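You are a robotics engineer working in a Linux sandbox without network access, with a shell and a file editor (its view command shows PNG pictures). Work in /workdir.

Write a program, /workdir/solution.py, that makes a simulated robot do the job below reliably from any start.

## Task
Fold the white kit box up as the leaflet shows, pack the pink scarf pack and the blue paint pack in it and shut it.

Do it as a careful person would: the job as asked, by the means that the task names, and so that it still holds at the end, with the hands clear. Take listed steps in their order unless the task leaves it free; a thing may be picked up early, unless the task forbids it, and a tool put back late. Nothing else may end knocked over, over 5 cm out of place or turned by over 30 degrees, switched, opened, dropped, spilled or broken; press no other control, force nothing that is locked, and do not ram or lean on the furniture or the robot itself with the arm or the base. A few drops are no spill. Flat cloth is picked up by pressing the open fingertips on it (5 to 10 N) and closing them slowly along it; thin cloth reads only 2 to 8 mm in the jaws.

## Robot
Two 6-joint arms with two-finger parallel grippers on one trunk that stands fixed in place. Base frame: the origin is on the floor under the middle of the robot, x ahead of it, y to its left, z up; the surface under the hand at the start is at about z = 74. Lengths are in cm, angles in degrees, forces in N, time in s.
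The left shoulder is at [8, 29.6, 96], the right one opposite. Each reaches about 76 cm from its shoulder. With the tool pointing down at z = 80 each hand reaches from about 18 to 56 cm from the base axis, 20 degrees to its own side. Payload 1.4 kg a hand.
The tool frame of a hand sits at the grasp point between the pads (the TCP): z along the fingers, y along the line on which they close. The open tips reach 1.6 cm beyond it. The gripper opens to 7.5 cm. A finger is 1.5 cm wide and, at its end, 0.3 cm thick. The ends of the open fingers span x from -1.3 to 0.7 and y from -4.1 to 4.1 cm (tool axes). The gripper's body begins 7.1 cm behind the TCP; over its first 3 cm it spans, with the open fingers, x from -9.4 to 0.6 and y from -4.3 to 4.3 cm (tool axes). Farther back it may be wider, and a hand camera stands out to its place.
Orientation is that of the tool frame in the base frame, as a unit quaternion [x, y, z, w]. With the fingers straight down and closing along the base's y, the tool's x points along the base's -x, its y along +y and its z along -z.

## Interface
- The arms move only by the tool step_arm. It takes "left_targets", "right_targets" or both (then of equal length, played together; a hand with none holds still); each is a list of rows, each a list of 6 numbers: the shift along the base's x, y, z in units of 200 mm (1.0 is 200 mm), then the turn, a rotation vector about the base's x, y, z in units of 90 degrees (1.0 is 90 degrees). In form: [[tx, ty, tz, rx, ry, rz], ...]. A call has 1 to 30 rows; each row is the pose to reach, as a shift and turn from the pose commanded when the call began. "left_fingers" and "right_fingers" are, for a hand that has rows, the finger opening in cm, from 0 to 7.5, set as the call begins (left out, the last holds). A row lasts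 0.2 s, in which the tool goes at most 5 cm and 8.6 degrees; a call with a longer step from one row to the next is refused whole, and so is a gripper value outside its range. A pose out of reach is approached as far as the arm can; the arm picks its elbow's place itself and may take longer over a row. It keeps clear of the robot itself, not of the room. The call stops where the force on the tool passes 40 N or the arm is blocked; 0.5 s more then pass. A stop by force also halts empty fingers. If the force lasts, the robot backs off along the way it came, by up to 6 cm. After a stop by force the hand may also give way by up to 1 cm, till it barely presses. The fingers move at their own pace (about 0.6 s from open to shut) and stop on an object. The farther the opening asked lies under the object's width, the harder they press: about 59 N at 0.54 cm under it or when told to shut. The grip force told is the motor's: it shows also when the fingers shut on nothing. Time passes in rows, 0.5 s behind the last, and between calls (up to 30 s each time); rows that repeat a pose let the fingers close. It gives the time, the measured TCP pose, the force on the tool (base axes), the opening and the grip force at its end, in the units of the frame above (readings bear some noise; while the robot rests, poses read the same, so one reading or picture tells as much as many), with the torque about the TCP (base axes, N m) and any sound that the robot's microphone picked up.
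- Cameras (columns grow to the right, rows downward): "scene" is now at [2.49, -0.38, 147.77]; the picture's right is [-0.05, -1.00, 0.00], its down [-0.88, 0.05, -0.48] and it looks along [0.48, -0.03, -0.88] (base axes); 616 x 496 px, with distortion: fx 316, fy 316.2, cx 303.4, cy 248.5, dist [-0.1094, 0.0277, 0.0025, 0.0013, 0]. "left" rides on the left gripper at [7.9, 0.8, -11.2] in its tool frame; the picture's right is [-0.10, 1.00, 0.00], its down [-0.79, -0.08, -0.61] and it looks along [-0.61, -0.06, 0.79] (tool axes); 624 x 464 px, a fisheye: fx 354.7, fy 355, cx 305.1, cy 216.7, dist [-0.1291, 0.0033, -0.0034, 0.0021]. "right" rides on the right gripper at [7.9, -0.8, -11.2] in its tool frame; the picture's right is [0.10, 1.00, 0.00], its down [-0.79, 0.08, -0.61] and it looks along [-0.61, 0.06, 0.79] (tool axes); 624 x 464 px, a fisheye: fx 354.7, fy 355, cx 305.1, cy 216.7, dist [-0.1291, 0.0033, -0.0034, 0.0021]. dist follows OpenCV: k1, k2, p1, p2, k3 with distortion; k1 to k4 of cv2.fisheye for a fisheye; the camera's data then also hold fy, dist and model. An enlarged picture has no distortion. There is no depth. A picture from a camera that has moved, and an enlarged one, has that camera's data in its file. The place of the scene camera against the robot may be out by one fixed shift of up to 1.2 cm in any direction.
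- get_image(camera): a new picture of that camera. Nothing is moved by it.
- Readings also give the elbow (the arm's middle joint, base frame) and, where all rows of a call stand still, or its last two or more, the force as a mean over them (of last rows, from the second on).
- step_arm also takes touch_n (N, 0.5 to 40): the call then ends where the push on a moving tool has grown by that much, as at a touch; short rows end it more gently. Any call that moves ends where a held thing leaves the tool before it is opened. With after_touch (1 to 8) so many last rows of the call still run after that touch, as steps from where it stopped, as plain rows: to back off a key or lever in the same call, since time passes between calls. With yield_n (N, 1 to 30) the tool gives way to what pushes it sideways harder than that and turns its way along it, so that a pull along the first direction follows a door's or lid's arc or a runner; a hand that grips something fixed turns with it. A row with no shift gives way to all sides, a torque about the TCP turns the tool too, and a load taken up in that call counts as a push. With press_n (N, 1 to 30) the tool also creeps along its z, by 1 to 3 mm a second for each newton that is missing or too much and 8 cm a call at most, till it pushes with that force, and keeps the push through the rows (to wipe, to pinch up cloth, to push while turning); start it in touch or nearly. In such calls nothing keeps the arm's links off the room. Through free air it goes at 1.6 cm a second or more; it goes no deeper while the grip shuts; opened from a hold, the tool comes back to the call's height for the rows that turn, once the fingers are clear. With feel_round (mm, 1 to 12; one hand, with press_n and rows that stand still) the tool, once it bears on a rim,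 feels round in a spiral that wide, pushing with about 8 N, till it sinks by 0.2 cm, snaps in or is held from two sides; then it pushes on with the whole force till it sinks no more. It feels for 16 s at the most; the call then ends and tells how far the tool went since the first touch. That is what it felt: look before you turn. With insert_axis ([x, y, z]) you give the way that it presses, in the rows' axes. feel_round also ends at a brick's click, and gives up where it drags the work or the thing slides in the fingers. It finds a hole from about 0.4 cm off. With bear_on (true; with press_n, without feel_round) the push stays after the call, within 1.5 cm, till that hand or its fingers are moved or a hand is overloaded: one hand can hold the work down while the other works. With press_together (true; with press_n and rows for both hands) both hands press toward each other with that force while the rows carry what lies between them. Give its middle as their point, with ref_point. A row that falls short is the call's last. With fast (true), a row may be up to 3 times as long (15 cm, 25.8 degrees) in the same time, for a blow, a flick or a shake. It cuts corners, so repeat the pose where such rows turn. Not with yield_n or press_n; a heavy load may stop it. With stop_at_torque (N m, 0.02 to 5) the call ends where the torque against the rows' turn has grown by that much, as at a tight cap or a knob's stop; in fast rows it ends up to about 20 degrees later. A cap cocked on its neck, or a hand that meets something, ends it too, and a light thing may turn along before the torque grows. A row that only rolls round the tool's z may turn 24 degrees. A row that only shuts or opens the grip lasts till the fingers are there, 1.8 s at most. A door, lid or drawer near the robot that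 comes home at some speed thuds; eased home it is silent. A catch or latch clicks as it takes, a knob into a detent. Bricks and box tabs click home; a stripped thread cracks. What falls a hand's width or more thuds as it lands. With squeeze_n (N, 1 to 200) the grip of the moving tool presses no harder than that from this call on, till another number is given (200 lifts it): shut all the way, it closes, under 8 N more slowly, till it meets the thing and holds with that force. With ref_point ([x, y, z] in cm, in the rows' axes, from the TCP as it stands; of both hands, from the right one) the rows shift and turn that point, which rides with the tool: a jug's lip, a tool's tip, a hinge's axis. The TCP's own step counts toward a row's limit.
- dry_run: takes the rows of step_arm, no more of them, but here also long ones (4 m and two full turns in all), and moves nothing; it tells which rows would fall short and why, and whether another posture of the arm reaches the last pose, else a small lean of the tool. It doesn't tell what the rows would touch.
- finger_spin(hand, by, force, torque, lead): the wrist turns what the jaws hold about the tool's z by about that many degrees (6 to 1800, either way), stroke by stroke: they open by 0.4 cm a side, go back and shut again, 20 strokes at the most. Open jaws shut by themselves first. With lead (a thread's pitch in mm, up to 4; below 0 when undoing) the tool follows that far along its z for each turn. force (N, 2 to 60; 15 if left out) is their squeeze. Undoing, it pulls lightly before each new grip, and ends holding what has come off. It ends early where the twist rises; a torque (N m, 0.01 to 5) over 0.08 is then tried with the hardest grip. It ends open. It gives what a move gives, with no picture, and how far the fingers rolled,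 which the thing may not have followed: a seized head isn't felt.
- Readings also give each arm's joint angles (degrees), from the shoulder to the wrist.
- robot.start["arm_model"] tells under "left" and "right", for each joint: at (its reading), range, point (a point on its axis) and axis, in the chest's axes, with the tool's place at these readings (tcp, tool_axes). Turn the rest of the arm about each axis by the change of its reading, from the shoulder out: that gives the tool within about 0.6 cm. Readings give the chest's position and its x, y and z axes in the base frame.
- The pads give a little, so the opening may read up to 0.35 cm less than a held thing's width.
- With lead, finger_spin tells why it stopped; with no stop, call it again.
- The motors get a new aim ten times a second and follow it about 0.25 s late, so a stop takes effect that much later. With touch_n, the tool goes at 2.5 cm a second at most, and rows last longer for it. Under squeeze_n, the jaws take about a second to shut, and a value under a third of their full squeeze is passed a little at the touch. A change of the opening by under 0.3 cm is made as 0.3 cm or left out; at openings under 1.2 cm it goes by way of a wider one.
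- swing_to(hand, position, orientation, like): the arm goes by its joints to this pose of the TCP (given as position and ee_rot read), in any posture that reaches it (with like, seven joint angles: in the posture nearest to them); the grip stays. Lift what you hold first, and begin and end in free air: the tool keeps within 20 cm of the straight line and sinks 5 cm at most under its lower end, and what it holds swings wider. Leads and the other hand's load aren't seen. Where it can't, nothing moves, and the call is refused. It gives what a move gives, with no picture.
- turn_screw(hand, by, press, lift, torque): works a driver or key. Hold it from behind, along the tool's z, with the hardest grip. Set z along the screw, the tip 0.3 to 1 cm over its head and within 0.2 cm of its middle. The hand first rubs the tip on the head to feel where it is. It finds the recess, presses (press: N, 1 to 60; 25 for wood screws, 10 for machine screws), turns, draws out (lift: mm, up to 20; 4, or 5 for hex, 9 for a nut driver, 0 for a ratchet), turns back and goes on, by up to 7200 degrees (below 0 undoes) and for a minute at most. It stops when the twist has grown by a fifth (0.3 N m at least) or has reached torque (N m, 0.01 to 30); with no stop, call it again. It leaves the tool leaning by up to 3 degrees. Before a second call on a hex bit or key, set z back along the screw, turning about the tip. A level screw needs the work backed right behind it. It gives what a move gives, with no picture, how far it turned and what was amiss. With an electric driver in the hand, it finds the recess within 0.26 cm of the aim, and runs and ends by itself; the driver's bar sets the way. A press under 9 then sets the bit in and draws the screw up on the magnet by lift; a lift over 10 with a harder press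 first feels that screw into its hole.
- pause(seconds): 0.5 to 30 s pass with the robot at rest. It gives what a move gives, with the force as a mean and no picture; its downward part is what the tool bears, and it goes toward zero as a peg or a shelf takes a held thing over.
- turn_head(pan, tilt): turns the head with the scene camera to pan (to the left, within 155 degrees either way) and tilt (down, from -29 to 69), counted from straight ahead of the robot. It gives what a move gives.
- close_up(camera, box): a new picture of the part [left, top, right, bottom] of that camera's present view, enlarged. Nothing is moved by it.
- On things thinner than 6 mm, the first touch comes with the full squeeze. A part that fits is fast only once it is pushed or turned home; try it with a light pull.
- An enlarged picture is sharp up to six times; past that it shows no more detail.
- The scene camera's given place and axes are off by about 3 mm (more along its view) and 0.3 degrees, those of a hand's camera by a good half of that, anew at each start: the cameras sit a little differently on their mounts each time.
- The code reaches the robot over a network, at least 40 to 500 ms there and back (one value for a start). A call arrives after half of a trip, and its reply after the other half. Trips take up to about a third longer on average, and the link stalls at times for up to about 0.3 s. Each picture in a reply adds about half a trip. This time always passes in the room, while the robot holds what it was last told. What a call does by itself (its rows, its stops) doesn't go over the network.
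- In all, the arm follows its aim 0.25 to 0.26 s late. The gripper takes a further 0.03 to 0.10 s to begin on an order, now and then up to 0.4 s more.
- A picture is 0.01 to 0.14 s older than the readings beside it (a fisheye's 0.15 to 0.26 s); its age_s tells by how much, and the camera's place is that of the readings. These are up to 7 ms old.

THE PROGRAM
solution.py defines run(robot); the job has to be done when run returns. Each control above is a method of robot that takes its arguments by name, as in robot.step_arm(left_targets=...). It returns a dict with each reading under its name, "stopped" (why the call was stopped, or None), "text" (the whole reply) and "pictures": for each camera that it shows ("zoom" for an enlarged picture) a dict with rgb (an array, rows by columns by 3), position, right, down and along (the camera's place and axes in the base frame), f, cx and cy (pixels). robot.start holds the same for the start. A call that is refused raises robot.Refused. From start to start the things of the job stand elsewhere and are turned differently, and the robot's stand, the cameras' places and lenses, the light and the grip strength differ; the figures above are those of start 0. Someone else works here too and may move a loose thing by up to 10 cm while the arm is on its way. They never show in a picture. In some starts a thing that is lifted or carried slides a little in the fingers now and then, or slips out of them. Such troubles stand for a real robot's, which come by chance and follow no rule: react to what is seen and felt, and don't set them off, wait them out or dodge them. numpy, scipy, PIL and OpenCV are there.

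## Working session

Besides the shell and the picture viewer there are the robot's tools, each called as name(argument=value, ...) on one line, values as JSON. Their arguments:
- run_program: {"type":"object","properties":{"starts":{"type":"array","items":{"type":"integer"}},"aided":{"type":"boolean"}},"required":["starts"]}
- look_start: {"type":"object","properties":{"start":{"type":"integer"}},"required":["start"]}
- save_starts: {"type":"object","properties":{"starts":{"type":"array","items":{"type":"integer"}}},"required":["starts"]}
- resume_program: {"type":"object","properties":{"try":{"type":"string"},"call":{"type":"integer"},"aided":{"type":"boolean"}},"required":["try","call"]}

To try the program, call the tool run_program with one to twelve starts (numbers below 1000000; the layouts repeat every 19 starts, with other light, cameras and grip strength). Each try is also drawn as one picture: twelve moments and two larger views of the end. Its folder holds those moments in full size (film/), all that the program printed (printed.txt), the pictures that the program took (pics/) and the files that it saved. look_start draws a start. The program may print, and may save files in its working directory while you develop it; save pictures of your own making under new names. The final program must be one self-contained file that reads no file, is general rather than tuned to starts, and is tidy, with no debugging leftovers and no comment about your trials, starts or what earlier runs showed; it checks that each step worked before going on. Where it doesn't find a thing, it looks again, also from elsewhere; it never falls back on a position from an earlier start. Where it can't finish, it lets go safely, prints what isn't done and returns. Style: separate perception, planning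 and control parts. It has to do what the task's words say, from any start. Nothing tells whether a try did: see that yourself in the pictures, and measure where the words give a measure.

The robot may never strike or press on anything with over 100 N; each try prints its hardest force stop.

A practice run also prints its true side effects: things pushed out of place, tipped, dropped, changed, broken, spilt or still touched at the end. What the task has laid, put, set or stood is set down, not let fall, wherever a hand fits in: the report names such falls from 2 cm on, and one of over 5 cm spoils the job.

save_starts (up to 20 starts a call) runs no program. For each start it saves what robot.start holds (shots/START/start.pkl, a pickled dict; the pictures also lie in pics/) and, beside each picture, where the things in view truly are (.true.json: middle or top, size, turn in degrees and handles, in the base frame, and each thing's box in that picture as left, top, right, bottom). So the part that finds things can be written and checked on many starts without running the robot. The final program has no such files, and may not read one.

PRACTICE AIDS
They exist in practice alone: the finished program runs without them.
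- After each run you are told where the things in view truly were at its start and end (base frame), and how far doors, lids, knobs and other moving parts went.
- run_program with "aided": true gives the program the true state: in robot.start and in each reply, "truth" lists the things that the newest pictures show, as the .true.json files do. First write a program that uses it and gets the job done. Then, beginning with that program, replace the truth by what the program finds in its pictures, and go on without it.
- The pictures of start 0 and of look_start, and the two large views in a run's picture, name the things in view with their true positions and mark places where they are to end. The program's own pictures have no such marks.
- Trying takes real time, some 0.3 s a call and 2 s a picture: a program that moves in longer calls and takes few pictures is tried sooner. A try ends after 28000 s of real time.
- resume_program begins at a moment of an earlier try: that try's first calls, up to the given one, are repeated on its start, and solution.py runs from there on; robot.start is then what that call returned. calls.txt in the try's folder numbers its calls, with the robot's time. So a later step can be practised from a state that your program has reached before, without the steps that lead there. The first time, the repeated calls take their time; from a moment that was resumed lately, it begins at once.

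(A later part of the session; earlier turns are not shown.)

```bash
cd /workdir; ls; wc -l src/*; cat src/5_steps.py
```

```text
__pycache__
lib0.py
lib1.py
lib2.py
ops1.py
ops2.py
pics
runs
shots
solution.py
src
start0
tools
   449 src/1_model.py
   417 src/2_perception.py
   241 src/3_planning.py
   373 src/4_control.py
   951 src/5_steps.py
  2431 total


# ============================================================================= steps of the job

Progress = namedtuple('Progress', 'box locked packed tries')


def raised(pose, height):
    return pose._replace(point=pose.point + height * Z)


def drawn_back(pose, distance):
    return pose._replace(point=pose.point - distance * pose.axes[:, 2])


def pushing(pose, force):
    return pose._replace(force=force)


def centred(pose):
    """The same pose, with its force borne by both fingertips."""
    return Pose(pose.point + pose.axes @ (TIP - pose.at), pose.axes, pose.force)


def leaning(lean, flip, pitch):
    """Tool axes that close along u, with the fingers tipped toward u by lean."""
    return rot(-Y, lean) @ down(-90 * flip, pitch)


def spring_back(angle):
    """Where a crease comes to rest after it has been bent this far."""
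    return .67 * angle - 11


def spare_box(ways, box, without=()):
    """Makes those ways dearer in which the hand would brush raised parts of the box."""
    points = box.local(box.rim(1.2, without))
    for way in ways:
        tcp, axes = stacked(way.poses)
        way.cost += 12 * max(0, .5 - hand_gap(tcp + axes @ TIP, axes, way.opening, points).min())
    return ways


class Step:
    """A piece of the job: its ways, its motions, what should come of it and what has to be measured after it."""
    pack = None

    def roles(self, scene, box, hand):
        """For each part that the other hand plays: its ways, and the key poses of the step that go with it."""
        return []

    def outcome(self, progress):
        return progress._replace(box=progress.box.folded(self.folds(progress.box)))

    def folds(self, box):
        return {}

    def doubts(self, box):
        return []


class HeldStep(Step):
    """A step during which the other hand holds the blank down with its shut fingertips."""

    def roles(self, scene, box, hand):
        ways, points = [], np.r_[box.rim(1.2), scene.loose_points()]
        angles = np.array(list(itertools.product((-15, 0, 15, 30, 42), range(-45, 46, 15), range(-105, 106, 30))))
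        costs = .3 * (abs(angles[:, 0] - 10) + abs(angles[:, 1])) + .04 * abs(angles[:, 2])
        for spot in self.spots(box):
            point = np.r_[spot, CARD]
            tip = box.world(point)
            axes = down(atan(*(tip - shoulder(hand))[1::-1]), angles[:, 0], angles[:, 1]) @ rot(Z, angles[:, 2])
            tips, near = np.tile(tip, (len(axes), 1)), points[norm(points - tip) < 18]
            gap = np.minimum(hand_gap(tips, axes, 0, near), hand_gap(tips + 3 * Z, axes, 0, near))
            usable = (gap > .5) & (scene.ease(hand, tips + 8 * Z - axes @ TIP, axes) > FAIR)
            ways += [Way(hand, [Pose(point, box.axes.T @ axes[k])], costs[k] + 8 * max(0, 1.5 - gap[k]), point)
                     for k in np.flatnonzero(usable)]
        return [(ways, slice(None))]

    def hold(self, holder, spot):
        holder.approach(raised(spot, 8), 0)
        holder.go([raised(spot, .8), raised(spot, -.25)], step=2)
        holder.go(Pose(holder.tip(), spot.axes, -12 * Z), step=1)

    def perform(self, eyes, way):
        box, spot = eyes.scene.box, way.helpers[0].poses[0]
        holder, hand = Hand(eyes, OTHER[way.hand], box), Hand(eyes, way.hand, box)
        self.hold(holder, spot)
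        self.work(hand, way, box)
        hand.park()
        holder.go([spot, raised(spot, 8)], step=2)


# -------------------------------------------------------------------- panels that lie on the table

class Straddle:
    """Poses of a hand whose fingers stand on both sides of a crease and close across it."""

    def __init__(self, hinge, away, length, flip, pitch, shift):
        self.length, self.flip, self.pitch, self.out, self.along = length, flip, pitch, heading(away), heading(away - 90)
        self.origin, self.upright = np.r_[hinge, 0] - shift * flip * self.along, down(away - 90 * flip, pitch)
        self.corner = max(.7 * sin(pitch), -1.3 * sin(pitch))        # how far a tipped finger's corner hangs down

    def pose(self, out, up, roll=0., push=0., opening=0.):
        """The inner fingertip so far out from the crease and so high, the hand rolled inward and pushing down."""
        return Pose(self.origin + out * self.out + (up + self.corner) * Z, rot(self.along, roll) @ self.upright,
                    -push * Z, TIP - self.flip * opening / 2 * Y)

    def feet(self):
        return [self.origin - 2 * self.out, self.origin + (self.length + 1.5) * self.out]

    def seat(self, hand, angle, inset, squeeze, push):
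        """Sets one fingertip inside the crease and draws the other along the table against the panel's edge."""
        span = self.length * cos(angle) + inset
        opening = min(7.4, span + 1)
        hand.approach(self.pose(-inset - .2, 7, opening=opening), opening)
        hand.go(self.pose(-inset - .2, 1.2, opening=opening), step=2.5)
        hand.go(self.pose(-inset - .2, 0, opening=opening), step=.5, wait=1)
        hand.go(centred(self.pose(-inset - .2, .2, -1, push, opening)), step=1.2)
        hand.go(centred(self.pose(-inset, .2, -1, push, span + .1)), 0, squeeze_n=squeeze, wait=7)

    def pinch(self, hand, angle, inset):
        """Takes a raised panel upright between the fingers; gives the fingertips' distance from the crease."""
        radius = max(self.length * (1 - sin(angle)), self.length / 2)
        if angle > 45:
            astride = self.pose(radius * cos(angle), radius * sin(angle))
            hand.approach(raised(astride, 5), 4.5)
            hand.go(astride, step=2)
            hand.go(self.pose(0, .2 + radius, 0, 2), 0, squeeze_n=50, wait=5)
        else:
            self.seat(hand, angle, inset, 10, 8)
            rise = radius / (1 - sin(angle))
            hand.go([self.pose(self.length / 2 * cos(a), .2 + rise * (sin(a) - sin(angle)), 0, 2)
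                     for a in np.linspace(angle, 90, 4)[1:]], 0, squeeze_n=50, wait=3)
        hand.expect_grip(.1, .8)
        return radius


class CreaseStep(Step):
    """A step on the crease of a side, the inner wall, the flap or a wing."""
    LENGTHS = {'side': 4.98, 'wall': 4.83, 'flap': 4.17, 'wing': 4.17}
    SHIFTS = {'side': (0, -3, 3), 'wall': (1.8,), 'flap': (0, -3, 3), 'wing': (0, -1.5, 1.5)}

    def __init__(self, name):
        self.name, self.kind = name, name.split()[-1]

    def ways(self, scene, box):
        ways, panel = [], PANELS[self.name]
        for flip, pitch, shift in itertools.product((1, -1), range(-15, 31, 5), self.SHIFTS[self.kind]):
            straddle = Straddle(panel.hinge, panel.away, self.LENGTHS[self.kind], flip, pitch, shift)
            ways += [Way(hand, self.key_poses(straddle), .6 * abs(pitch) + abs(shift), straddle.feet(), straddle=straddle)
                     for hand in SIGN]
        return spare_box(ways, box, carried_by('wall top' if self.kind == 'wall' else self.name))

    def angle(self, box):
        return curl(box) if self.kind == 'wall' else box[self.name]

    def doubts(self, box):
        return [front_angles([0], range(0, 90, 2)) if self.kind == 'wall' else angles_of(self.name)]


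class Lift(CreaseStep):
    """Prises a panel off the table: the hand holds it by its edge and rolls over the inner fingertip."""
    ROLL, PUSH = 48, 18

    def __str__(self):
        return f'lift the {self.name}'

    def key_poses(self, straddle):
        return [straddle.pose(*place, opening=7.4) for place in ((-1.6, .2), (-1.6, 7), (-1.4, .2, self.ROLL, 15))]

    def folds(self, box):
        return front_angles([0], [30])[0] if self.kind == 'wall' else {self.name: 30}

    def perform(self, eyes, way):
        hand, straddle = Hand(eyes, way.hand, eyes.scene.box), way.straddle
        inset = 1.6 if self.kind == 'wall' else 1.4
        straddle.seat(hand, self.angle(hand.frame), inset, 14, self.PUSH)
        opening = hand.opening()
        out = (hand.tip() - straddle.origin) @ straddle.out - opening / 2
        risen = opening < inset + straddle.length * cos(48)        # the squeeze alone has lifted it
        top = 0 if risen else self.ROLL
        hand.go([straddle.pose(out, .2, roll, self.PUSH, opening - roll / 80) for roll in np.linspace(0, top, 5)[1:]],
                step=10, swing=25, fast=True)
        hand.go(straddle.pose(out, .3, top, 4, hand.opening()))
        hand.go(straddle.pose(out, .5, top, 0, 7.4), 7.4, wait=1)
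        hand.go([straddle.pose(out - .5, 3, .8 * top, 0, 7.4), straddle.pose(out - 1, 7, 0, 0, 7.4)])


class Overfold(CreaseStep):
    """Pinches a lifted panel and bends it past upright, so that it springs back less."""

    def __init__(self, name, beyond):
        super().__init__(name)
        self.beyond = beyond

    def __str__(self):
        return f'fold the {self.name} up'

    def key_poses(self, straddle):
        return [straddle.pose(-.6, .2, opening=6), straddle.pose(-.6, 7, opening=6), self.arc(straddle, 2.5, self.beyond)]

    def arc(self, straddle, radius, roll):
        return straddle.pose(-radius * sin(roll), CARD / 2 + radius * cos(roll), roll, 2)

    def folds(self, box):
        return {self.name: spring_back(90 + self.beyond)}

    def perform(self, eyes, way):
        hand, straddle = Hand(eyes, way.hand, eyes.scene.box), way.straddle
        radius = straddle.pinch(hand, self.angle(hand.frame), .4)
        arc = [self.arc(straddle, radius, roll) for roll in np.linspace(0, self.beyond, 8)]
        hand.go(arc)
        hand.dwell()
        hand.go(arc[::-1])
        hand.grip(2.5)
        hand.go(straddle.pose(.2, 8))


class FoldAstride(CreaseStep):
    """Bends a standing panel far over onto its neighbour, which one fingertip holds down."""
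    INSET, PUSH = 4.6, 18

    def __init__(self, name):
        super().__init__(name)
        # A side's ears meet the front and back walls on the way, so it takes more force and goes less far.
        self.top, self.radius, self.firm = (149, 3.3, 1) if self.kind == 'side' else (156, 2.9, 0)

    def __str__(self):
        return f'crease the {self.name}'

    def stance(self, straddle, angle):
        """Roll and opening with which the outer finger bears on the panel at this angle."""
        def across(radius, angle):
            return radius * heading(angle) + CARD / 2 * heading(angle - 90) + [self.INSET, -CARD / 2, 0]

        tip = across(self.radius, max(angle, 122))
        roll = atan(tip[1], tip[0])
        if angle >= 122:
            return roll, norm(tip)
        roll = np.interp(angle, (68, 122), (4, roll))
        return roll, across(straddle.length, angle) @ heading(roll)

    def key_poses(self, straddle):
        return [straddle.pose(-self.INSET, .25, 8, 0, 7), straddle.pose(-self.INSET, 7, 4, 0, 7),
                self.bearing(straddle, 135, self.firm)]

    def bearing(self, straddle, angle, firm):
        roll, opening = self.stance(straddle, angle)
        return pushing(straddle.pose(-self.INSET, .25, roll, 0, opening), -(self.PUSH + 4 * firm) * Z - 6 * firm * straddle.out)

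    def folds(self, box):
        return {self.name: 87}

    def perform(self, eyes, way):
        hand, straddle, start = Hand(eyes, way.hand, eyes.scene.box), way.straddle, self.angle(eyes.scene.box)
        roll, opening = self.stance(straddle, start)
        opening = min(7.4, opening + .8)
        hand.approach(straddle.pose(-self.INSET, 7, roll / 2, 0, opening), opening)
        hand.go(straddle.pose(-self.INSET, 1.2, roll, 0, opening), step=2)
        hand.go(straddle.pose(-self.INSET, .1, roll, 0, opening), step=.5, wait=1)
        hand.go(straddle.pose(-self.INSET, .25, roll, self.PUSH, opening), step=1.2)
        for angle in np.linspace(start, self.top, int((self.top - start) / 12) + 2)[1:]:
            firm = self.firm * np.interp(angle, (130, self.top), (0, 1))
            hand.go(self.bearing(straddle, angle, firm), self.stance(straddle, angle)[1] - .1, step=1.5, squeeze_n=25 + 15 * firm)
        hand.dwell()
        for angle in np.linspace(self.top, 88, 4)[1:]:
            roll, opening = self.stance(straddle, angle)
            hand.go(straddle.pose(-self.INSET, .25, roll, self.PUSH / 2, opening), opening + .3)
        hand.go(straddle.pose(-self.INSET, .5, roll, 0, opening + 1), opening + 1)
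        hand.go(straddle.pose(-self.INSET, 7, roll / 2, 0, opening + 1))


# ----------------------------------------------------------------------------------------- ears

class FoldEar(HeldStep):
    """Pinches an ear of a raised side from above and swings it inward."""

    def __init__(self, name, top):
        self.name, self.top, self.side = name, top, PANELS[name].parent
        self.corner = np.array([PANELS[name].hinge[0], PANELS[self.side].hinge[1], CARD / 2])

    def __str__(self):
        return f'fold the {self.name} in' if self.top < 130 else f'crease the {self.name}'

    def pose(self, flip, pitch, angle, wall):
        (front, side, _), (radius, height) = np.sign(self.corner), (3.4, 2.4) if flip > 0 else (4.4, 2.8)
        lean, bearing = rot(X, side * (wall - 90)), 90 - 90 * front - front * side * angle
        return Pose(self.corner + lean @ (radius * heading(bearing) + height * Z), lean @ down(bearing + 90 - 90 * flip, pitch))

    def swing(self, flip, pitch, start, wall, count):
        """Poses that take the ear in and, with it, the side upright."""
        return [self.pose(flip, pitch, angle, np.interp(angle, (0, 90), (wall, 90)))
                for angle in np.linspace(start, self.top, count)]

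    def ways(self, scene, box):
        ways, wall = [], min(box[self.side] + 4, 90)
        for flip, pitch, lead in itertools.product((1, -1), (-15, 0, 15, 30), (0, 20, 40)):
            start = box[self.name] + lead
            if (flip > 0 or pitch >= 0) and start < self.top - 20:
                rest = max(spring_back(self.top) + 3, start)
                astride = self.pose(flip, pitch, start, wall)._replace(point=self.pose(flip, pitch, start - lead / 2, wall).point)
                poses = [astride, raised(astride, 4.5), *self.swing(flip, pitch, start, wall, 4),
                         raised(self.pose(flip, pitch, rest, wall), 4.5)]
                ways += [Way(hand, poses, .2 * abs(pitch) + .3 * lead + 4 * (flip < 0), opening=4,
                             flip=flip, pitch=pitch, lead=lead, rest=rest, wall=wall) for hand in SIGN]
        return ways

    def spots(self, box):
        spots = list(itertools.product((-1, 2), (-2, 2))) + list(itertools.product((-26, -21, -16), (-6, 0, 6)))
        if self.corner[0] < 0 and box['front wall'] + curl(box) < 5:
            spots += list(itertools.product((12, 16), (-6, 0, 6)))
        return [spot for spot in spots if norm(self.corner[:2] - spot) > 12]

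    def folds(self, box):
        return {self.name: spring_back(self.top)}
< truncated lines 337-645 >
        return [(spare_box(ways, box, carried_by('front wall') + carried_by('back wall') + FRONT_EARS), slice(None))]

    def doubts(self, box):
        return [[{'back wall': wall, 'lid': lid} for wall in range(0, 96, 5) for lid in range(-4, 97, 5)], angles_of('flap')]


class RaiseLid(LidStep):
    """Lifts the lid by its flap, so that a finger fits behind it."""
    TOP = 66

    def __str__(self):
        return 'raise the lid'

    def feet(self, v):
        return [np.zeros(3)]

    def carry(self, flip, pitch, v, angle, pull=0.):
        axes = leaning(-.22 * angle, flip, pitch)
        return Pose(on_lid(.6 * angle, .4 * angle, LID) + v * Y - 1.5 * axes[:, 2], axes, pull * rising(180 - .9 * angle))

    def key_poses(self, box, flip, pitch, v):
        poses = [self.carry(flip, pitch, v, angle) for angle in (0, 24, self.TOP)]
        return [poses[0], raised(poses[0], 5), raised(poses[1], 5), poses[2]]

    def fork_poses(self, fork):
        return [raised(fork.clamp(), 5)] + [fork.clamp()] * 3

    def folds(self, box):
        return {'back wall': 14, 'lid': 2}

    def perform(self, eyes, way):
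        box, fork = eyes.scene.box, way.helpers[0].fork
        holder, hand = Hand(eyes, OTHER[way.hand], box), Hand(eyes, way.hand, box)

        def carry(angle, pull=0.):
            return self.carry(way.flip, way.pitch, way.v, angle, pull)

        start = box['back wall'] + box['lid']
        astride = Pose(on_lid(box['back wall'], box['lid'], LID) + [-.65, way.v, 1.55], carry(0).axes)
        fork.take(holder)
        hand.approach(raised(astride, 5.3), 4)
        hand.go(astride, step=2)
        hand.go(carry(start), 0, squeeze_n=30, wait=6)
        hand.expect_grip(.1, .8)
        hand.go([carry(angle, 3) for angle in np.linspace(start, self.TOP, 7)[1:]], step=2)
        hand.dwell()
        hand.go([carry(angle) for angle in np.linspace(self.TOP, 24, 5)[1:]], step=2)
        hand.grip(3)
        hand.go(drawn_back(carry(24), 5), step=2)
        hand.park()
        holder.go(fork.clamp(), 3, wait=2)
        holder.go(raised(fork.clamp(), 5))


class ShutLid(LidStep):
    """Swings the lid over from behind, while the other hand guides the flap in behind the front wall."""
    SWING = ((52, 18), (60, 22), (68, 24), (78, 26), (88, 28), (90, 30))

    def __str__(self):
        return 'shut the lid'

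    def feet(self, v):
        return [np.zeros(3), 7 * X]

    def hook(self, flip, pitch, v, wall, lid, lean, depth, gap=0.):
        """Shut fingers laid behind the lid's far crease, reaching so deep past it."""
        axes = leaning(lean, flip, pitch)
        return Pose(on_lid(wall, lid, LID + .1, -.1) + v * Y + depth * rising(lean - 90) - (.7 + gap) * rising(lean), axes)

    def push(self, flip, pitch, v, wall, lid, force=0.):
        return Pose(on_lid(wall, lid, 11, -.35) + v * Y, leaning(28, flip, pitch), force * rising(90 - wall - lid))

    def key_poses(self, box, flip, pitch, v):
        wall, lid = box['back wall'], box['lid']
        return ([self.hook(flip, pitch, v, wall, lid, 12, depth, 2) for depth in (-6, 3.2)]
                + [self.hook(flip, pitch, v, 44, 14, 28, 4.2)]
                + [self.push(flip, pitch, v, *angles) for angles in ((68, 24), (90, 30), (90, 63), (90, 79), (90, 90))])

    def fork_poses(self, fork):
        return ([raised(fork.clamp(), 5)] + [fork.clamp()] * 4
                + [fork.ramp(45), fork.ramp(17), drawn_back(fork.ramp(24), 7)])

    def folds(self, box):
        return {'back wall': 89, 'lid': 92, 'flap': 88}

    def perform(self, eyes, way):
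        box, fork, stance = eyes.scene.box, way.helpers[0].fork, (way.flip, way.pitch, way.v)
        guide, hand = Hand(eyes, OTHER[way.hand], box), Hand(eyes, way.hand, box)

        def together(lid, force, pose, opening=None, **options):
            eyes.arms.move({hand.name: [self.push(*stance, 90, lid, force)], guide.name: [pose]}, {guide.name: opening},
                           box, swing=4, **options)

        wall, lid = box['back wall'], box['lid']
        fork.take(guide)
        hand.approach(self.hook(*stance, wall, lid, 12, -6, 2), 0)
        hand.go(self.hook(*stance, wall, lid, 12, 3.2, 2), step=2.5)
        hand.go(self.hook(*stance, wall, lid, 20, 3.2), step=1)
        hand.go([self.hook(*stance, wall + (44 - wall) * k, lid + (14 - lid) * k, 20 + 8 * k, 3.2 + k)
                 for k in (.25, .5, .75, 1)], step=1.5)
        hand.go([self.push(*stance, *angles, 1.3) for angles in self.SWING], step=1.5)
        guide.go(fork.clamp(), 1.5, wait=2)
        guide.go([fork.ramp(lean, -X) for lean in (10, 25)], fork.opening(25), step=1.5, swing=5)
        guide.go(fork.ramp(45, -X), fork.opening(45), step=1.5, swing=5)
        hand.go([self.push(*stance, 90, lid, 2) for lid in (40, 50, 62)], step=1.5)
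        for lid, force, lean in ((63, 2, 30), (65, 2, 15), (72, 4, 17), (79, 4, 24)):
            together(lid, force, fork.ramp(lean, -3 * X), fork.opening(lean), step=1, wait=1, squeeze_n=10)
        together(84, 5, drawn_back(fork.ramp(24), 2.5), step=.5)
        guide.go(drawn_back(fork.ramp(24), 7))
        hand.go(self.push(*stance, 90, 90, 10), step=1)
        hand.dwell()
        hand.go([self.push(*stance, 90, 90), raised(self.push(*stance, 90, 90), 6)], step=1)


# ------------------------------------------------------------------------------ sliding the box

class Slide(Step):
    """Slides the box to a place where the hands reach what comes next."""

    def __str__(self):
        return 'slide the box'

    def ways(self, scene, box):
        grips = []
        for (side, sign), u, yaw, pitch in itertools.product(SIDES.items(), (-4, 0, 4), (0, 180), (-15, 0, 15, 30)):
            lean = rot(X, sign * (box[f'{side} side'] - 90))
            if box[f'{side} side'] > 60:
                grips.append((Pose(np.array([u, sign * HALF_WIDTH, CARD / 2]) + 2.8 * lean[:, 2], lean @ down(yaw, pitch)),
                              .2 * abs(pitch) + .4 * abs(u), 3.5))
        if scene.locked:
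            grips += [(Fork(flip, pitch, v).clamp(), .2 * abs(pitch) + .4 * abs(v), 3.5)
                      for flip, pitch, v in itertools.product((1, -1), (-15, 0, 15, 30), (-3, 0, 3))]
        ways = [Way(hand, [pose, raised(pose, 5)], cost, opening=opening) for pose, cost, opening in grips for hand in SIGN]
        if not scene.packed:
            presses = [Way(hand, [pose, raised(pose, 7)], 12 + .3 * abs(pitch), pose.point, 7.4)
                       for hand, u, yaw, pitch in itertools.product(SIGN, (-4, 0), range(0, 360, 30), (0, 15))
                       for pose in [Pose(np.array([u, 0, CARD]), down(yaw, pitch))]]
            ways += [way for way in spare_box(presses, box) if way.cost < 17]
        return ways

    def way_to(self, scene, grips, place, least):
        """The best of these grips that can be kept all the way to the place."""
        box = scene.box
        path = np.linspace([box.x, box.y, box.yaw], place, 7)
        for grip, ease in zip(grips, scene.rate(grips, path).min(0)):
            tcp, axes = stacked([in_world(box.at(*stop), grip.poses[0]) for stop in path])
            if (ease >= least and abs(np.diff(scene.joints(grip.hand, tcp, axes), axis=0)).max() < 60
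                    and hand_gap(tcp + axes @ TIP, axes, grip.opening, scene.loose_points()).min() > 1):
                grip.path = path
                return grip
        return None

    def perform(self, eyes, way):
        scene, grip, pressed = eyes.scene, way.poses[0], way.opening > 7
        hand, stops = Hand(eyes, way.hand, scene.box), [scene.box.at(*stop) for stop in way.path]
        hand.approach(way.poses[1], way.opening)
        hand.go(grip, step=2)
        if pressed:
            hand.go(pushing(grip, -8 * Z), step=1)
            drag = 2.5 * unit(stops[-1].world(grip.point) - stops[0].world(grip.point))
            path = [pushing(in_world(stop, grip), drag - 8 * Z) for stop in stops]
        else:
            hand.grip(0, 40, 6)
            hand.expect_grip(.1, 1.4)
            path = [in_world(stop, raised(grip, .2)) for stop in stops]
        hand.frame = scene.box = stops[-1]
        eyes.arms.move({way.hand: path}, step=1.5, swing=3)
        hand.go(grip, step=1)
        hand.grip(way.opening)
        hand.go(way.poses[1])


# ====================================================================================== the job

def due_steps(progress):
    """The steps that may be done next, in the leaflet's order; none when the box is packed and shut."""
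    box = progress.box

    def first_of(*stages):
        return next((steps for steps in stages if steps), [])

    def stand(name, least, beyond):
        overfold = Overfold(name, beyond)
        lifted = box[name] >= min(18 + 6 * progress.tries[str(overfold)], 30)
        return [] if box[name] >= least else [overfold if lifted else Lift(name)]

    def short_of_square(step):
        """The step, if its crease is short of square; the oftener it has been tried, the less is asked."""
        return [step] if box[step.name] < 85 - progress.tries[str(step)] else []

    def square(name, least, beyond):
        return stand(name, least, beyond) or short_of_square(FoldAstride(name))

    def side(name):
        free = max(box[NAMES[k]] for k in carried_by(name)[1:]) < 30
        return square(name, 68, 48) if free else stand(name, 58, 48)

    def ears(end, fully=True):
        steps = []
        for name in (f'{side} {end} ear' for side in SIDES):
            steps += [FoldEar(name, 114)] if box[name] < 45 else short_of_square(FoldEar(name, 150)) * fully
        return steps

    if not progress.locked:
        if box['front wall'] + curl(box) > 245:
            return [LockFront()]
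        if box['front wall'] > 22:
            return [RollFront()]
        return first_of(side('right side') + side('left side'), ears('front', fully=False) + ears('back'),
                        [Lift('inner wall')] * int(curl(box) < 23), ears('front'), [RaiseFront()])
    if box['back wall'] > 83 and box['back wall'] + box['lid'] > 174:
        return []
    if on_lid(box['back wall'], box['lid'], LID)[2] > 3.5 and len(progress.packed) == len(PACK_SIZES):
        return [ShutLid()]
    return first_of(ears('back'), [PutPack(name) for name in PACK_SIZES if name not in progress.packed],
                    stand('flap', 52, 32) + square('right wing', 55, 32) + square('left wing', 55, 32), [RaiseLid()])


class Job:
    """Looks, chooses the next step, does it and looks again, till the box is shut."""
    TRIES = 9

    def __init__(self, robot):
        self.robot, self.scene = robot, Scene()
        self.arms = Arms(robot, self.scene)
        self.eyes = Eyes(self.arms)
        self.tries, self.last = Counter(), None

    def progress(self):
        return Progress(self.scene.box, self.scene.locked, frozenset(self.scene.packed), self.tries)

    def agenda(self, step):
        """This step and those that should follow, each with the box as it should be by then."""
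        progress, agenda = self.progress(), []
        while step and len(agenda) < 12:
            agenda.append((step, progress.box))
            progress = step.outcome(progress)
            step = next(iter(due_steps(progress)), None)
        return agenda

    def plan(self, steps):
        """One of these steps with a way of doing it, or else a slide of the box that allows one."""
        scene, slide = self.scene, Slide()
        options = [(GOOD, False), (GOOD, True), (FAIR, False), (FAIR, True)]
        if isinstance(self.last, Slide):
            options[1:3] = options[2:0:-1]
        for (least, sliding), step in itertools.product(options, steps):
            way = scene.better_place(self.agenda(step), slide, least) if sliding else scene.choose(step, scene.box, least)
            if way:
                return slide if sliding else step, way
        raise Trouble(f'no way was found to {steps[0]}')

    def clear_hands(self):
        """Takes both hands off the work, the higher one first."""
        hands = sorted(SIGN, key=lambda hand: -self.arms.pose(hand).point[2])
        for hand in hands * 2:
            try:
                self.arms.withdraw(hand)
            except (Retry, self.robot.Refused):
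                continue
        return all(self.arms.parked.values())

    def prepare(self):
        for hand in SIGN:
            self.arms.park(hand)
        self.eyes.survey()
        for hand in SIGN:
            for _ in range(3):
                before = self.scene.box
                calibrated = self.eyes.calibrate(hand)
                self.eyes.look(before)
                if calibrated and norm(self.scene.box.rim() - before.rim()).max() < .5:
                    break
            else:
                raise Trouble(f'the {hand} arm could not be calibrated')

    def attempt(self, step, way):
        """Does a step and measures what came of it."""
        scene, before, folds, failed = self.scene, self.scene.box, {}, False
        try:
            step.perform(self.eyes, way)
            folds = step.outcome(self.progress()).box.angles
            for hand in SIGN:
                self.arms.park(hand)
        except (Retry, self.robot.Refused) as reason:
            print(f'{step}: {reason}; looking again')
            failed = True
            if not self.clear_hands():
                raise Trouble('the hands could not be drawn back') from reason
        if not scene.locked and self.arms.clicks() >= TABS:
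            scene.locked = True
            self.eyes.look(scene.box.folded(LOCKED))
        else:
            self.eyes.look(scene.box.folded(folds), step.doubts(scene.box))
        gains = [scene.box[name] - before[name] for name in step.folds(before)]
        if norm(scene.box.origin - before.origin) + .3 * abs(scene.box.yaw - before.yaw) > 2:
            scene.failures.clear()
        elif failed or gains and sum(gains) < 1:
            scene.failures.append((str(step), way))

    def finish(self):
        while True:
            steps = due_steps(self.progress())
            if not steps:
                return
            if steps[0].pack or (self.last and self.last.pack):
                self.eyes.look_at_packs()
                steps = due_steps(self.progress())
            step, way = self.plan(steps)
            self.tries[str(step)] += 1
            if self.tries[str(step)] > self.TRIES * (1 + isinstance(step, Slide)):
                raise Trouble(f'could not {step}')
            self.attempt(step, way)
            self.last = step


def run(robot):
    job = Job(robot)
    try:
        job.prepare()
        job.finish()
        print('The box is folded, packed and shut.')
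    except (Trouble, Retry, robot.Refused) as trouble:
        job.clear_hands()
        left = [str(step) for step, _ in job.agenda(due_steps(job.progress())[0])] if job.scene.box else ['the whole job']
        print(f'Stopped: {trouble}. Not done: {", ".join(left)}.')
```

```bash
cd /workdir; sed -n 336,648p src/5_steps.py
```

```text
def ridge(wall):
    """The middle of the front wall's upper crease."""
    return np.array([HALF_DEPTH, 0, CARD / 2]) + WALL * rising(wall)


class FrontStep(HeldStep):
    """A step on the front wall, with the base held down."""

    def spots(self, box):
        return list(itertools.product((-1, -3, -5), (-5, -2, 2, 5)))

    def ways(self, scene, box):
        ways = []
        for flip, pitch, shift in itertools.product((1, -1), range(-10, 26, 5), self.SHIFTS):
            straddle = Straddle(ridge(0)[:2], 0, 5.5, flip, pitch, shift)
            ways += [Way(hand, self.key_poses(straddle, box), .8 * abs(pitch) + abs(shift - 1.8), self.feet(straddle),
                         straddle=straddle) for hand in SIGN]
        return ways

    def pose(self, straddle, point, roll, force=NO_FORCE, opening=0.):
        return pushing(straddle.pose(point[0] - straddle.origin[0], point[2], roll, 0, opening), force)

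    def doubts(self, box):
        return [front_angles(range(0, 96, 5), range(0, 186, 6))]


class RaiseFront(FrontStep):
    """Pinches the lifted inner wall and draws the front wall up by it."""
    SHIFTS = (1.8,)

    def __str__(self):
        return 'raise the front wall'

    def feet(self, straddle):
        return straddle.feet()

    def lead(self, straddle, radius, wall, force=NO_FORCE):
        return self.pose(straddle, ridge(wall) + radius * rising(95), 5, force)

    def key_poses(self, straddle, box):
        return [straddle.pose(-.8, .2, opening=6.5), straddle.pose(-.8, 7, opening=6.5), self.lead(straddle, 2.7, 92),
                raised(self.lead(straddle, 2.7, 55), 4)]

    def folds(self, box):
        return front_angles([40], [40])[0]

    def work(self, hand, way, box):
        radius = way.straddle.pinch(hand, curl(box), .6)
        hand.go([self.lead(way.straddle, radius, wall, -X * (wall > 50)) for wall in (20, 40, 60, 80, 92)], step=2)
        hand.dwell()
        hand.go([self.lead(way.straddle, radius, wall) for wall in (80, 67, 55)], step=2)
        hand.grip(4)
        hand.go(raised(self.lead(way.straddle, radius, 55), 4))


class RollFront(FrontStep):
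    """Rolls the inner wall over the ears and clamps it there, while the other hand presses its tabs home."""
    SHIFTS = (1.8,)
    RADIUS, PUSH = 4, 5

    def __str__(self):
        return 'roll the front wall over'

    def feet(self, straddle):
        return [np.zeros(3), HALF_DEPTH * X]

    def touch(self, straddle, wall, slope, effort=0., gap=0., opening=6.):
        """The inner fingertip on the inner wall, which points this far round from u."""
        normal = rising(slope - 90)
        point = (ridge(wall) + WALL_TOP * rising(min(slope, wall + 90)) + (self.RADIUS - WALL_TOP) * rising(slope)
                 + (CARD / 2 + gap) * normal)
        force = np.interp(slope, (170, 225), (0, 2)) * rising(slope) - np.interp(slope, (110, 160), (2.5, self.PUSH)) * normal
        return self.pose(straddle, point, np.interp(slope, (100, 170), (-18, 0)), effort * force, opening + .3)

    def behind(self, straddle, wall, opening, gap=0., force=NO_FORCE):
        """The outer fingertip on the front wall's outer face, the inner one higher."""
        return self.pose(straddle, ridge(wall) + [CARD / 2 + gap, 0, -1.1], -20, force, -opening)

    def clamp(self, straddle, height, force=NO_FORCE):
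        return self.pose(straddle, np.array([7.8, 0, height]), 0, force)

    def start(self, straddle, box):
        wall = box['front wall']
        return self.touch(straddle, wall, wall + curl(box), gap=1.2) if curl(box) < 75 else self.behind(straddle, wall, 7.4, .6)

    def key_poses(self, straddle, box):
        start = self.start(straddle, box)
        return [start, raised(start, 4), self.touch(straddle, 90, 180), self.clamp(straddle, 9), self.clamp(straddle, 2.2)]

    def outcome(self, progress):
        return LockFront().outcome(progress)

    def stand_up(self, hand, straddle, box):
        """Brings the front wall upright: by the inner wall while that stands up, else by its outer face."""
        wall, start = box['front wall'], self.start(straddle, box)
        slope = wall + curl(box)
        if curl(box) < 75:
            upright = slope + 92 - wall
            hand.approach(raised(start, 4), 6)
            hand.go([start, self.touch(straddle, wall, slope)], step=2)
            hand.go([self.touch(straddle, wall + (90 - wall) * k, slope + (upright - slope) * k, k) for k in (.3, .6, 1)]
                    + [self.touch(straddle, 90, angle, 1) for angle in np.linspace(upright, 195, 5)[1:]], step=1.5)
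        else:
            hand.approach(raised(start, 4), 7.4)
            hand.go(start, step=2)
            hand.go([self.behind(straddle, angle, 7.4, 0, -2 * X) for angle in np.linspace(wall, 90, 4)[1:]], step=1.5)
            hand.go(self.behind(straddle, 90, 4.4, 0, -2 * X), 4.4, wait=2)

    def work(self, hand, way, box):
        straddle = way.straddle
        self.stand_up(hand, straddle, box)
        for slope in (203, 215, 227, 240):
            opening = 8.6 - self.touch(straddle, 90, slope).point[0]
            hand.go(self.touch(straddle, 90, slope, .8, opening=opening), opening, step=1, squeeze_n=12)
        for squeeze, push, wait in ((12, 3, 4), (30, 0, 3), (200, 0, 3)):
            height = hand.tip()[2] - straddle.corner
            hand.go(self.clamp(straddle, height, -push * Z), 0, squeeze_n=squeeze, wait=wait)
        hand.expect_grip(.5, 1.2)
        for lean, squeeze in ((0, 40), (10, 40), (20, 40), (30, 40), (15, 40), (0, 40), (0, 200), (12, 200), (24, 200), (36, 200), (18, 200), (0, 200)):
            opening = (.85 + (WALL - height) * sin(.6 * lean)) / cos(.6 * lean)
            hand.go(self.pose(straddle, np.array([7.42, 0, height]), lean, -12 * Z, opening), 0, squeeze_n=squeeze, wait=1)
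        hand.go(self.clamp(straddle, height), 5, wait=3)
        hand.go(self.clamp(straddle, 9))


class LockFront(Step):
    """Presses the top of the rolled front wall till its tabs click into the base."""

    def __str__(self):
        return "press the front wall's tabs home"

    def presses(self, hand):
        ways = []
        for v, sideways, inward, yaw in itertools.product((0, -4, 4, -6.5, 6.5), (0, 15, 28, 40), (0, 15, 30), range(0, 360, 30)):
            top = Pose(np.array([7.55, v, 5.65]), rot(X, -np.sign(v) * sideways) @ rot(-Y, inward) @ down(yaw))
            ways.append(Way(hand, [top, raised(top, 3)], .2 * abs(v) + .2 * sideways + .3 * inward + 9 * abs(sin(yaw)), top.point, 0))
        return ways

    def ways(self, scene, box):
        return [way for hand in SIGN for way in self.presses(hand) if way.cost < 7]

    def outcome(self, progress):
        return progress._replace(box=progress.box.folded(LOCKED), locked=True)

    def doubts(self, box):
        return [front_angles(range(30, 96, 5), range(40, 186, 7))]

    def press(self, hand, way):
        top, above = way.poses
        hand.approach(above, 0)
        hand.go(top, step=1, wait=1)
        for push in (6, 13, 20, 27, 33):
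            hand.go(pushing(raised(top, -.3), -push * Z), step=1, wait=1)
            if hand.arms.clicks() >= TABS:
                break
        hand.go([top, above], step=1.5)

    def perform(self, eyes, way):
        self.press(Hand(eyes, way.hand, eyes.scene.box), way)


# ---------------------------------------------------------------------------------------- packs

class PutPack(Step):
    """Takes a pack by its long sides and sets it down in the box."""
    SLOTS = ((-3.4, 0, 90), (2.8, 0, 90), (-.4, -3.3, 0), (-.4, 3.3, 0))
    HEIGHT = 6.5

    def __init__(self, name):
        self.pack = name

    def __str__(self):
        return f'pack the {self.pack}'

    def grasp(self, pack, flip, pitch, offset):
        return in_world(pack, Pose(offset * heading(flip) + (pack.floor + .45 + .7 * sin(abs(pitch))) * Z, down(flip, pitch)))

    def grasps(self, scene, box):
        """The grasps (hand, flip, pitch, offset) with which the pack can be taken where it lies."""
        pack, grasps = scene.packs[self.pack], []
        points = np.r_[box.rim(1.), scene.loose_points(self.pack)]
        for hand, *grasp in itertools.product(SIGN, (0, 180), range(-10, 36, 5), (0, -2.5, 2.5)):
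            pose = self.grasp(pack, *grasp)
            tcp, axes = stacked([pose, raised(pose, self.HEIGHT)])
            if scene.ease(hand, tcp, axes).min() > 5 and hand_gap(pose.point, pose.axes, pack.size[1] + 1.6, points) > .2:
                grasps.append((hand, *grasp))
        return grasps

    def ways(self, scene, box):
        ways, others = [], [pack for name, pack in scene.packed.items() if name != self.pack]
        points = np.concatenate([box.local(box.rim(1.))] + [pack.rim() - TABLE * Z for pack in others])
        opening = PACK_SIZES[self.pack][1] + 1.1
        for (hand, flip, pitch, offset), (u, v, yaw), half_turn in itertools.product(
                self.grasps(scene, scene.box), self.SLOTS, (0, 180)):
            slot = Pack(self.pack, u, v, yaw + half_turn, CARD)
            pose = raised(self.grasp(slot, flip, pitch, offset), -TABLE)
            if all(packs_apart(slot, other) for other in others) and hand_gap(pose.point, pose.axes, opening, points) > .2:
                ways.append(Way(hand, [pose, raised(pose, self.HEIGHT)], .25 * abs(pitch) + 2 * abs(offset), slot.origin,
                                opening, grasp=(flip, pitch, offset)))
        return ways

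    def outcome(self, progress):
        return progress._replace(packed=progress.packed | {self.pack})

    def perform(self, eyes, way):
        scene, table = eyes.scene, Placed(0, 0, 0)
        pack, hand = scene.packs[self.pack], Hand(eyes, way.hand, table)
        grasp, width = raised(self.grasp(pack, *way.grasp), -TABLE), pack.size[1]
        hand.travel(raised(grasp, self.HEIGHT), 7.4 if pack.floor == 0 else width + 1.6)
        eyes.check_pack(way.hand, pack)
        hand.go(grasp, step=2)
        hand.go(grasp, 0, squeeze_n=10, wait=7)
        hand.expect_grip(width - .8, width + .5)
        scene.carried = pack
        try:
            hand.go(raised(grasp, self.HEIGHT), step=2)
            hand.frame = scene.box
            hand.approach(way.poses[1], None)
            hand.expect_grip(width - .8, width + .5)
            hand.go(way.poses[0], step=1.5)
        except Retry:
            if hand.opening() > width - .8:
                hand.frame = table
                hand.travel(raised(grasp, self.HEIGHT))
                hand.go(grasp, step=1.5)
            raise
        finally:
            scene.carried = None
        hand.grip(way.opening)
        hand.go(raised(way.poses[0], self.HEIGHT), step=2)


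class DrawPack(Step):
    """Draws a pack that cannot be grasped to a better place, with shut fingertips pressed on it."""

    def __init__(self, name):
        self.pack = name

    def __str__(self):
        return f'draw the {self.pack} nearer'

    def ways(self, scene, box):
        return []


# ------------------------------------------------------------------------------------------ lid

def on_lid(wall, lid, along, inside=0.):
    """The point so far along the lid from its crease and so far in from its middle plane."""
    slope = 180 - wall - lid
    return (np.array([-HALF_DEPTH, 0, CARD / 2]) + WALL * rising(180 - wall) + along * rising(slope)
            + inside * rising(slope - 90))


class Fork:
    """Poses of a hand astride the locked front wall; leaning outward, its inner finger is a ramp for the flap."""

    def __init__(self, flip, pitch, v):
        self.flip, self.pitch, self.v = flip, pitch, v

    def clamp(self, force=NO_FORCE):
        return Pose(np.array([7.81, self.v, 3.4]), leaning(0, self.flip, self.pitch), force)

    def opening(self, lean):
        return (1.05 + .9 * sin(lean)) / cos(lean)

    def ramp(self, lean, force=NO_FORCE):
        axes = leaning(-lean, self.flip, self.pitch)
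        return Pose(np.array([7.35, self.v, 5.36]) - .9 * rising(90 - lean), axes, force,
                    TIP - self.flip * self.opening(lean) / 2 * Y)

    def take(self, hand):
        hand.approach(raised(self.clamp(), 5), 3.2)
        hand.go(self.clamp(), step=2)
        hand.grip(0, 50, 6)
        hand.expect_grip(.5, 1.4)
        hand.go(self.clamp(-6 * Z), step=1)


class LidStep(Step):
    """A step on the lid, with the other hand on the front wall."""

    def ways(self, scene, box):
        return [Way(hand, self.key_poses(box, flip, pitch, v), .5 * abs(pitch) + .5 * abs(v), self.feet(v), 1,
                    flip=flip, pitch=pitch, v=v)
                for hand, flip, pitch, v in itertools.product(SIGN, (1, -1), (-10, 0, 10, 20, 30), (0, -3, 3))]

    def roles(self, scene, box, hand):
        forks = [Fork(*setting) for setting in itertools.product((1, -1), (-10, 0, 10, 20), (0, -2, 2, -4, 4))]
        ways = [Way(hand, self.fork_poses(fork), .7 * abs(fork.pitch) + .5 * abs(fork.v), 8 * X, 2, fork=fork) for fork in forks]
        return [(spare_box(ways, box, carried_by('front wall') + carried_by('back wall') + FRONT_EARS), slice(None))]

    def doubts(self, box):
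        return [[{'back wall': wall, 'lid': lid} for wall in range(0, 96, 5) for lid in range(-4, 97, 5)], angles_of('flap')]


class RaiseLid(LidStep):
    """Lifts the lid by its flap, so that a finger fits behind it."""
    TOP = 66

    def __str__(self):
        return 'raise the lid'

    def feet(self, v):
        return [np.zeros(3)]

    def carry(self, flip, pitch, v, angle, pull=0.):
        axes = leaning(-.22 * angle, flip, pitch)
        return Pose(on_lid(.6 * angle, .4 * angle, LID) + v * Y - 1.5 * axes[:, 2], axes, pull * rising(180 - .9 * angle))

    def key_poses(self, box, flip, pitch, v):
        poses = [self.carry(flip, pitch, v, angle) for angle in (0, 24, self.TOP)]
        return [poses[0], raised(poses[0], 5), raised(poses[1], 5), poses[2]]
```

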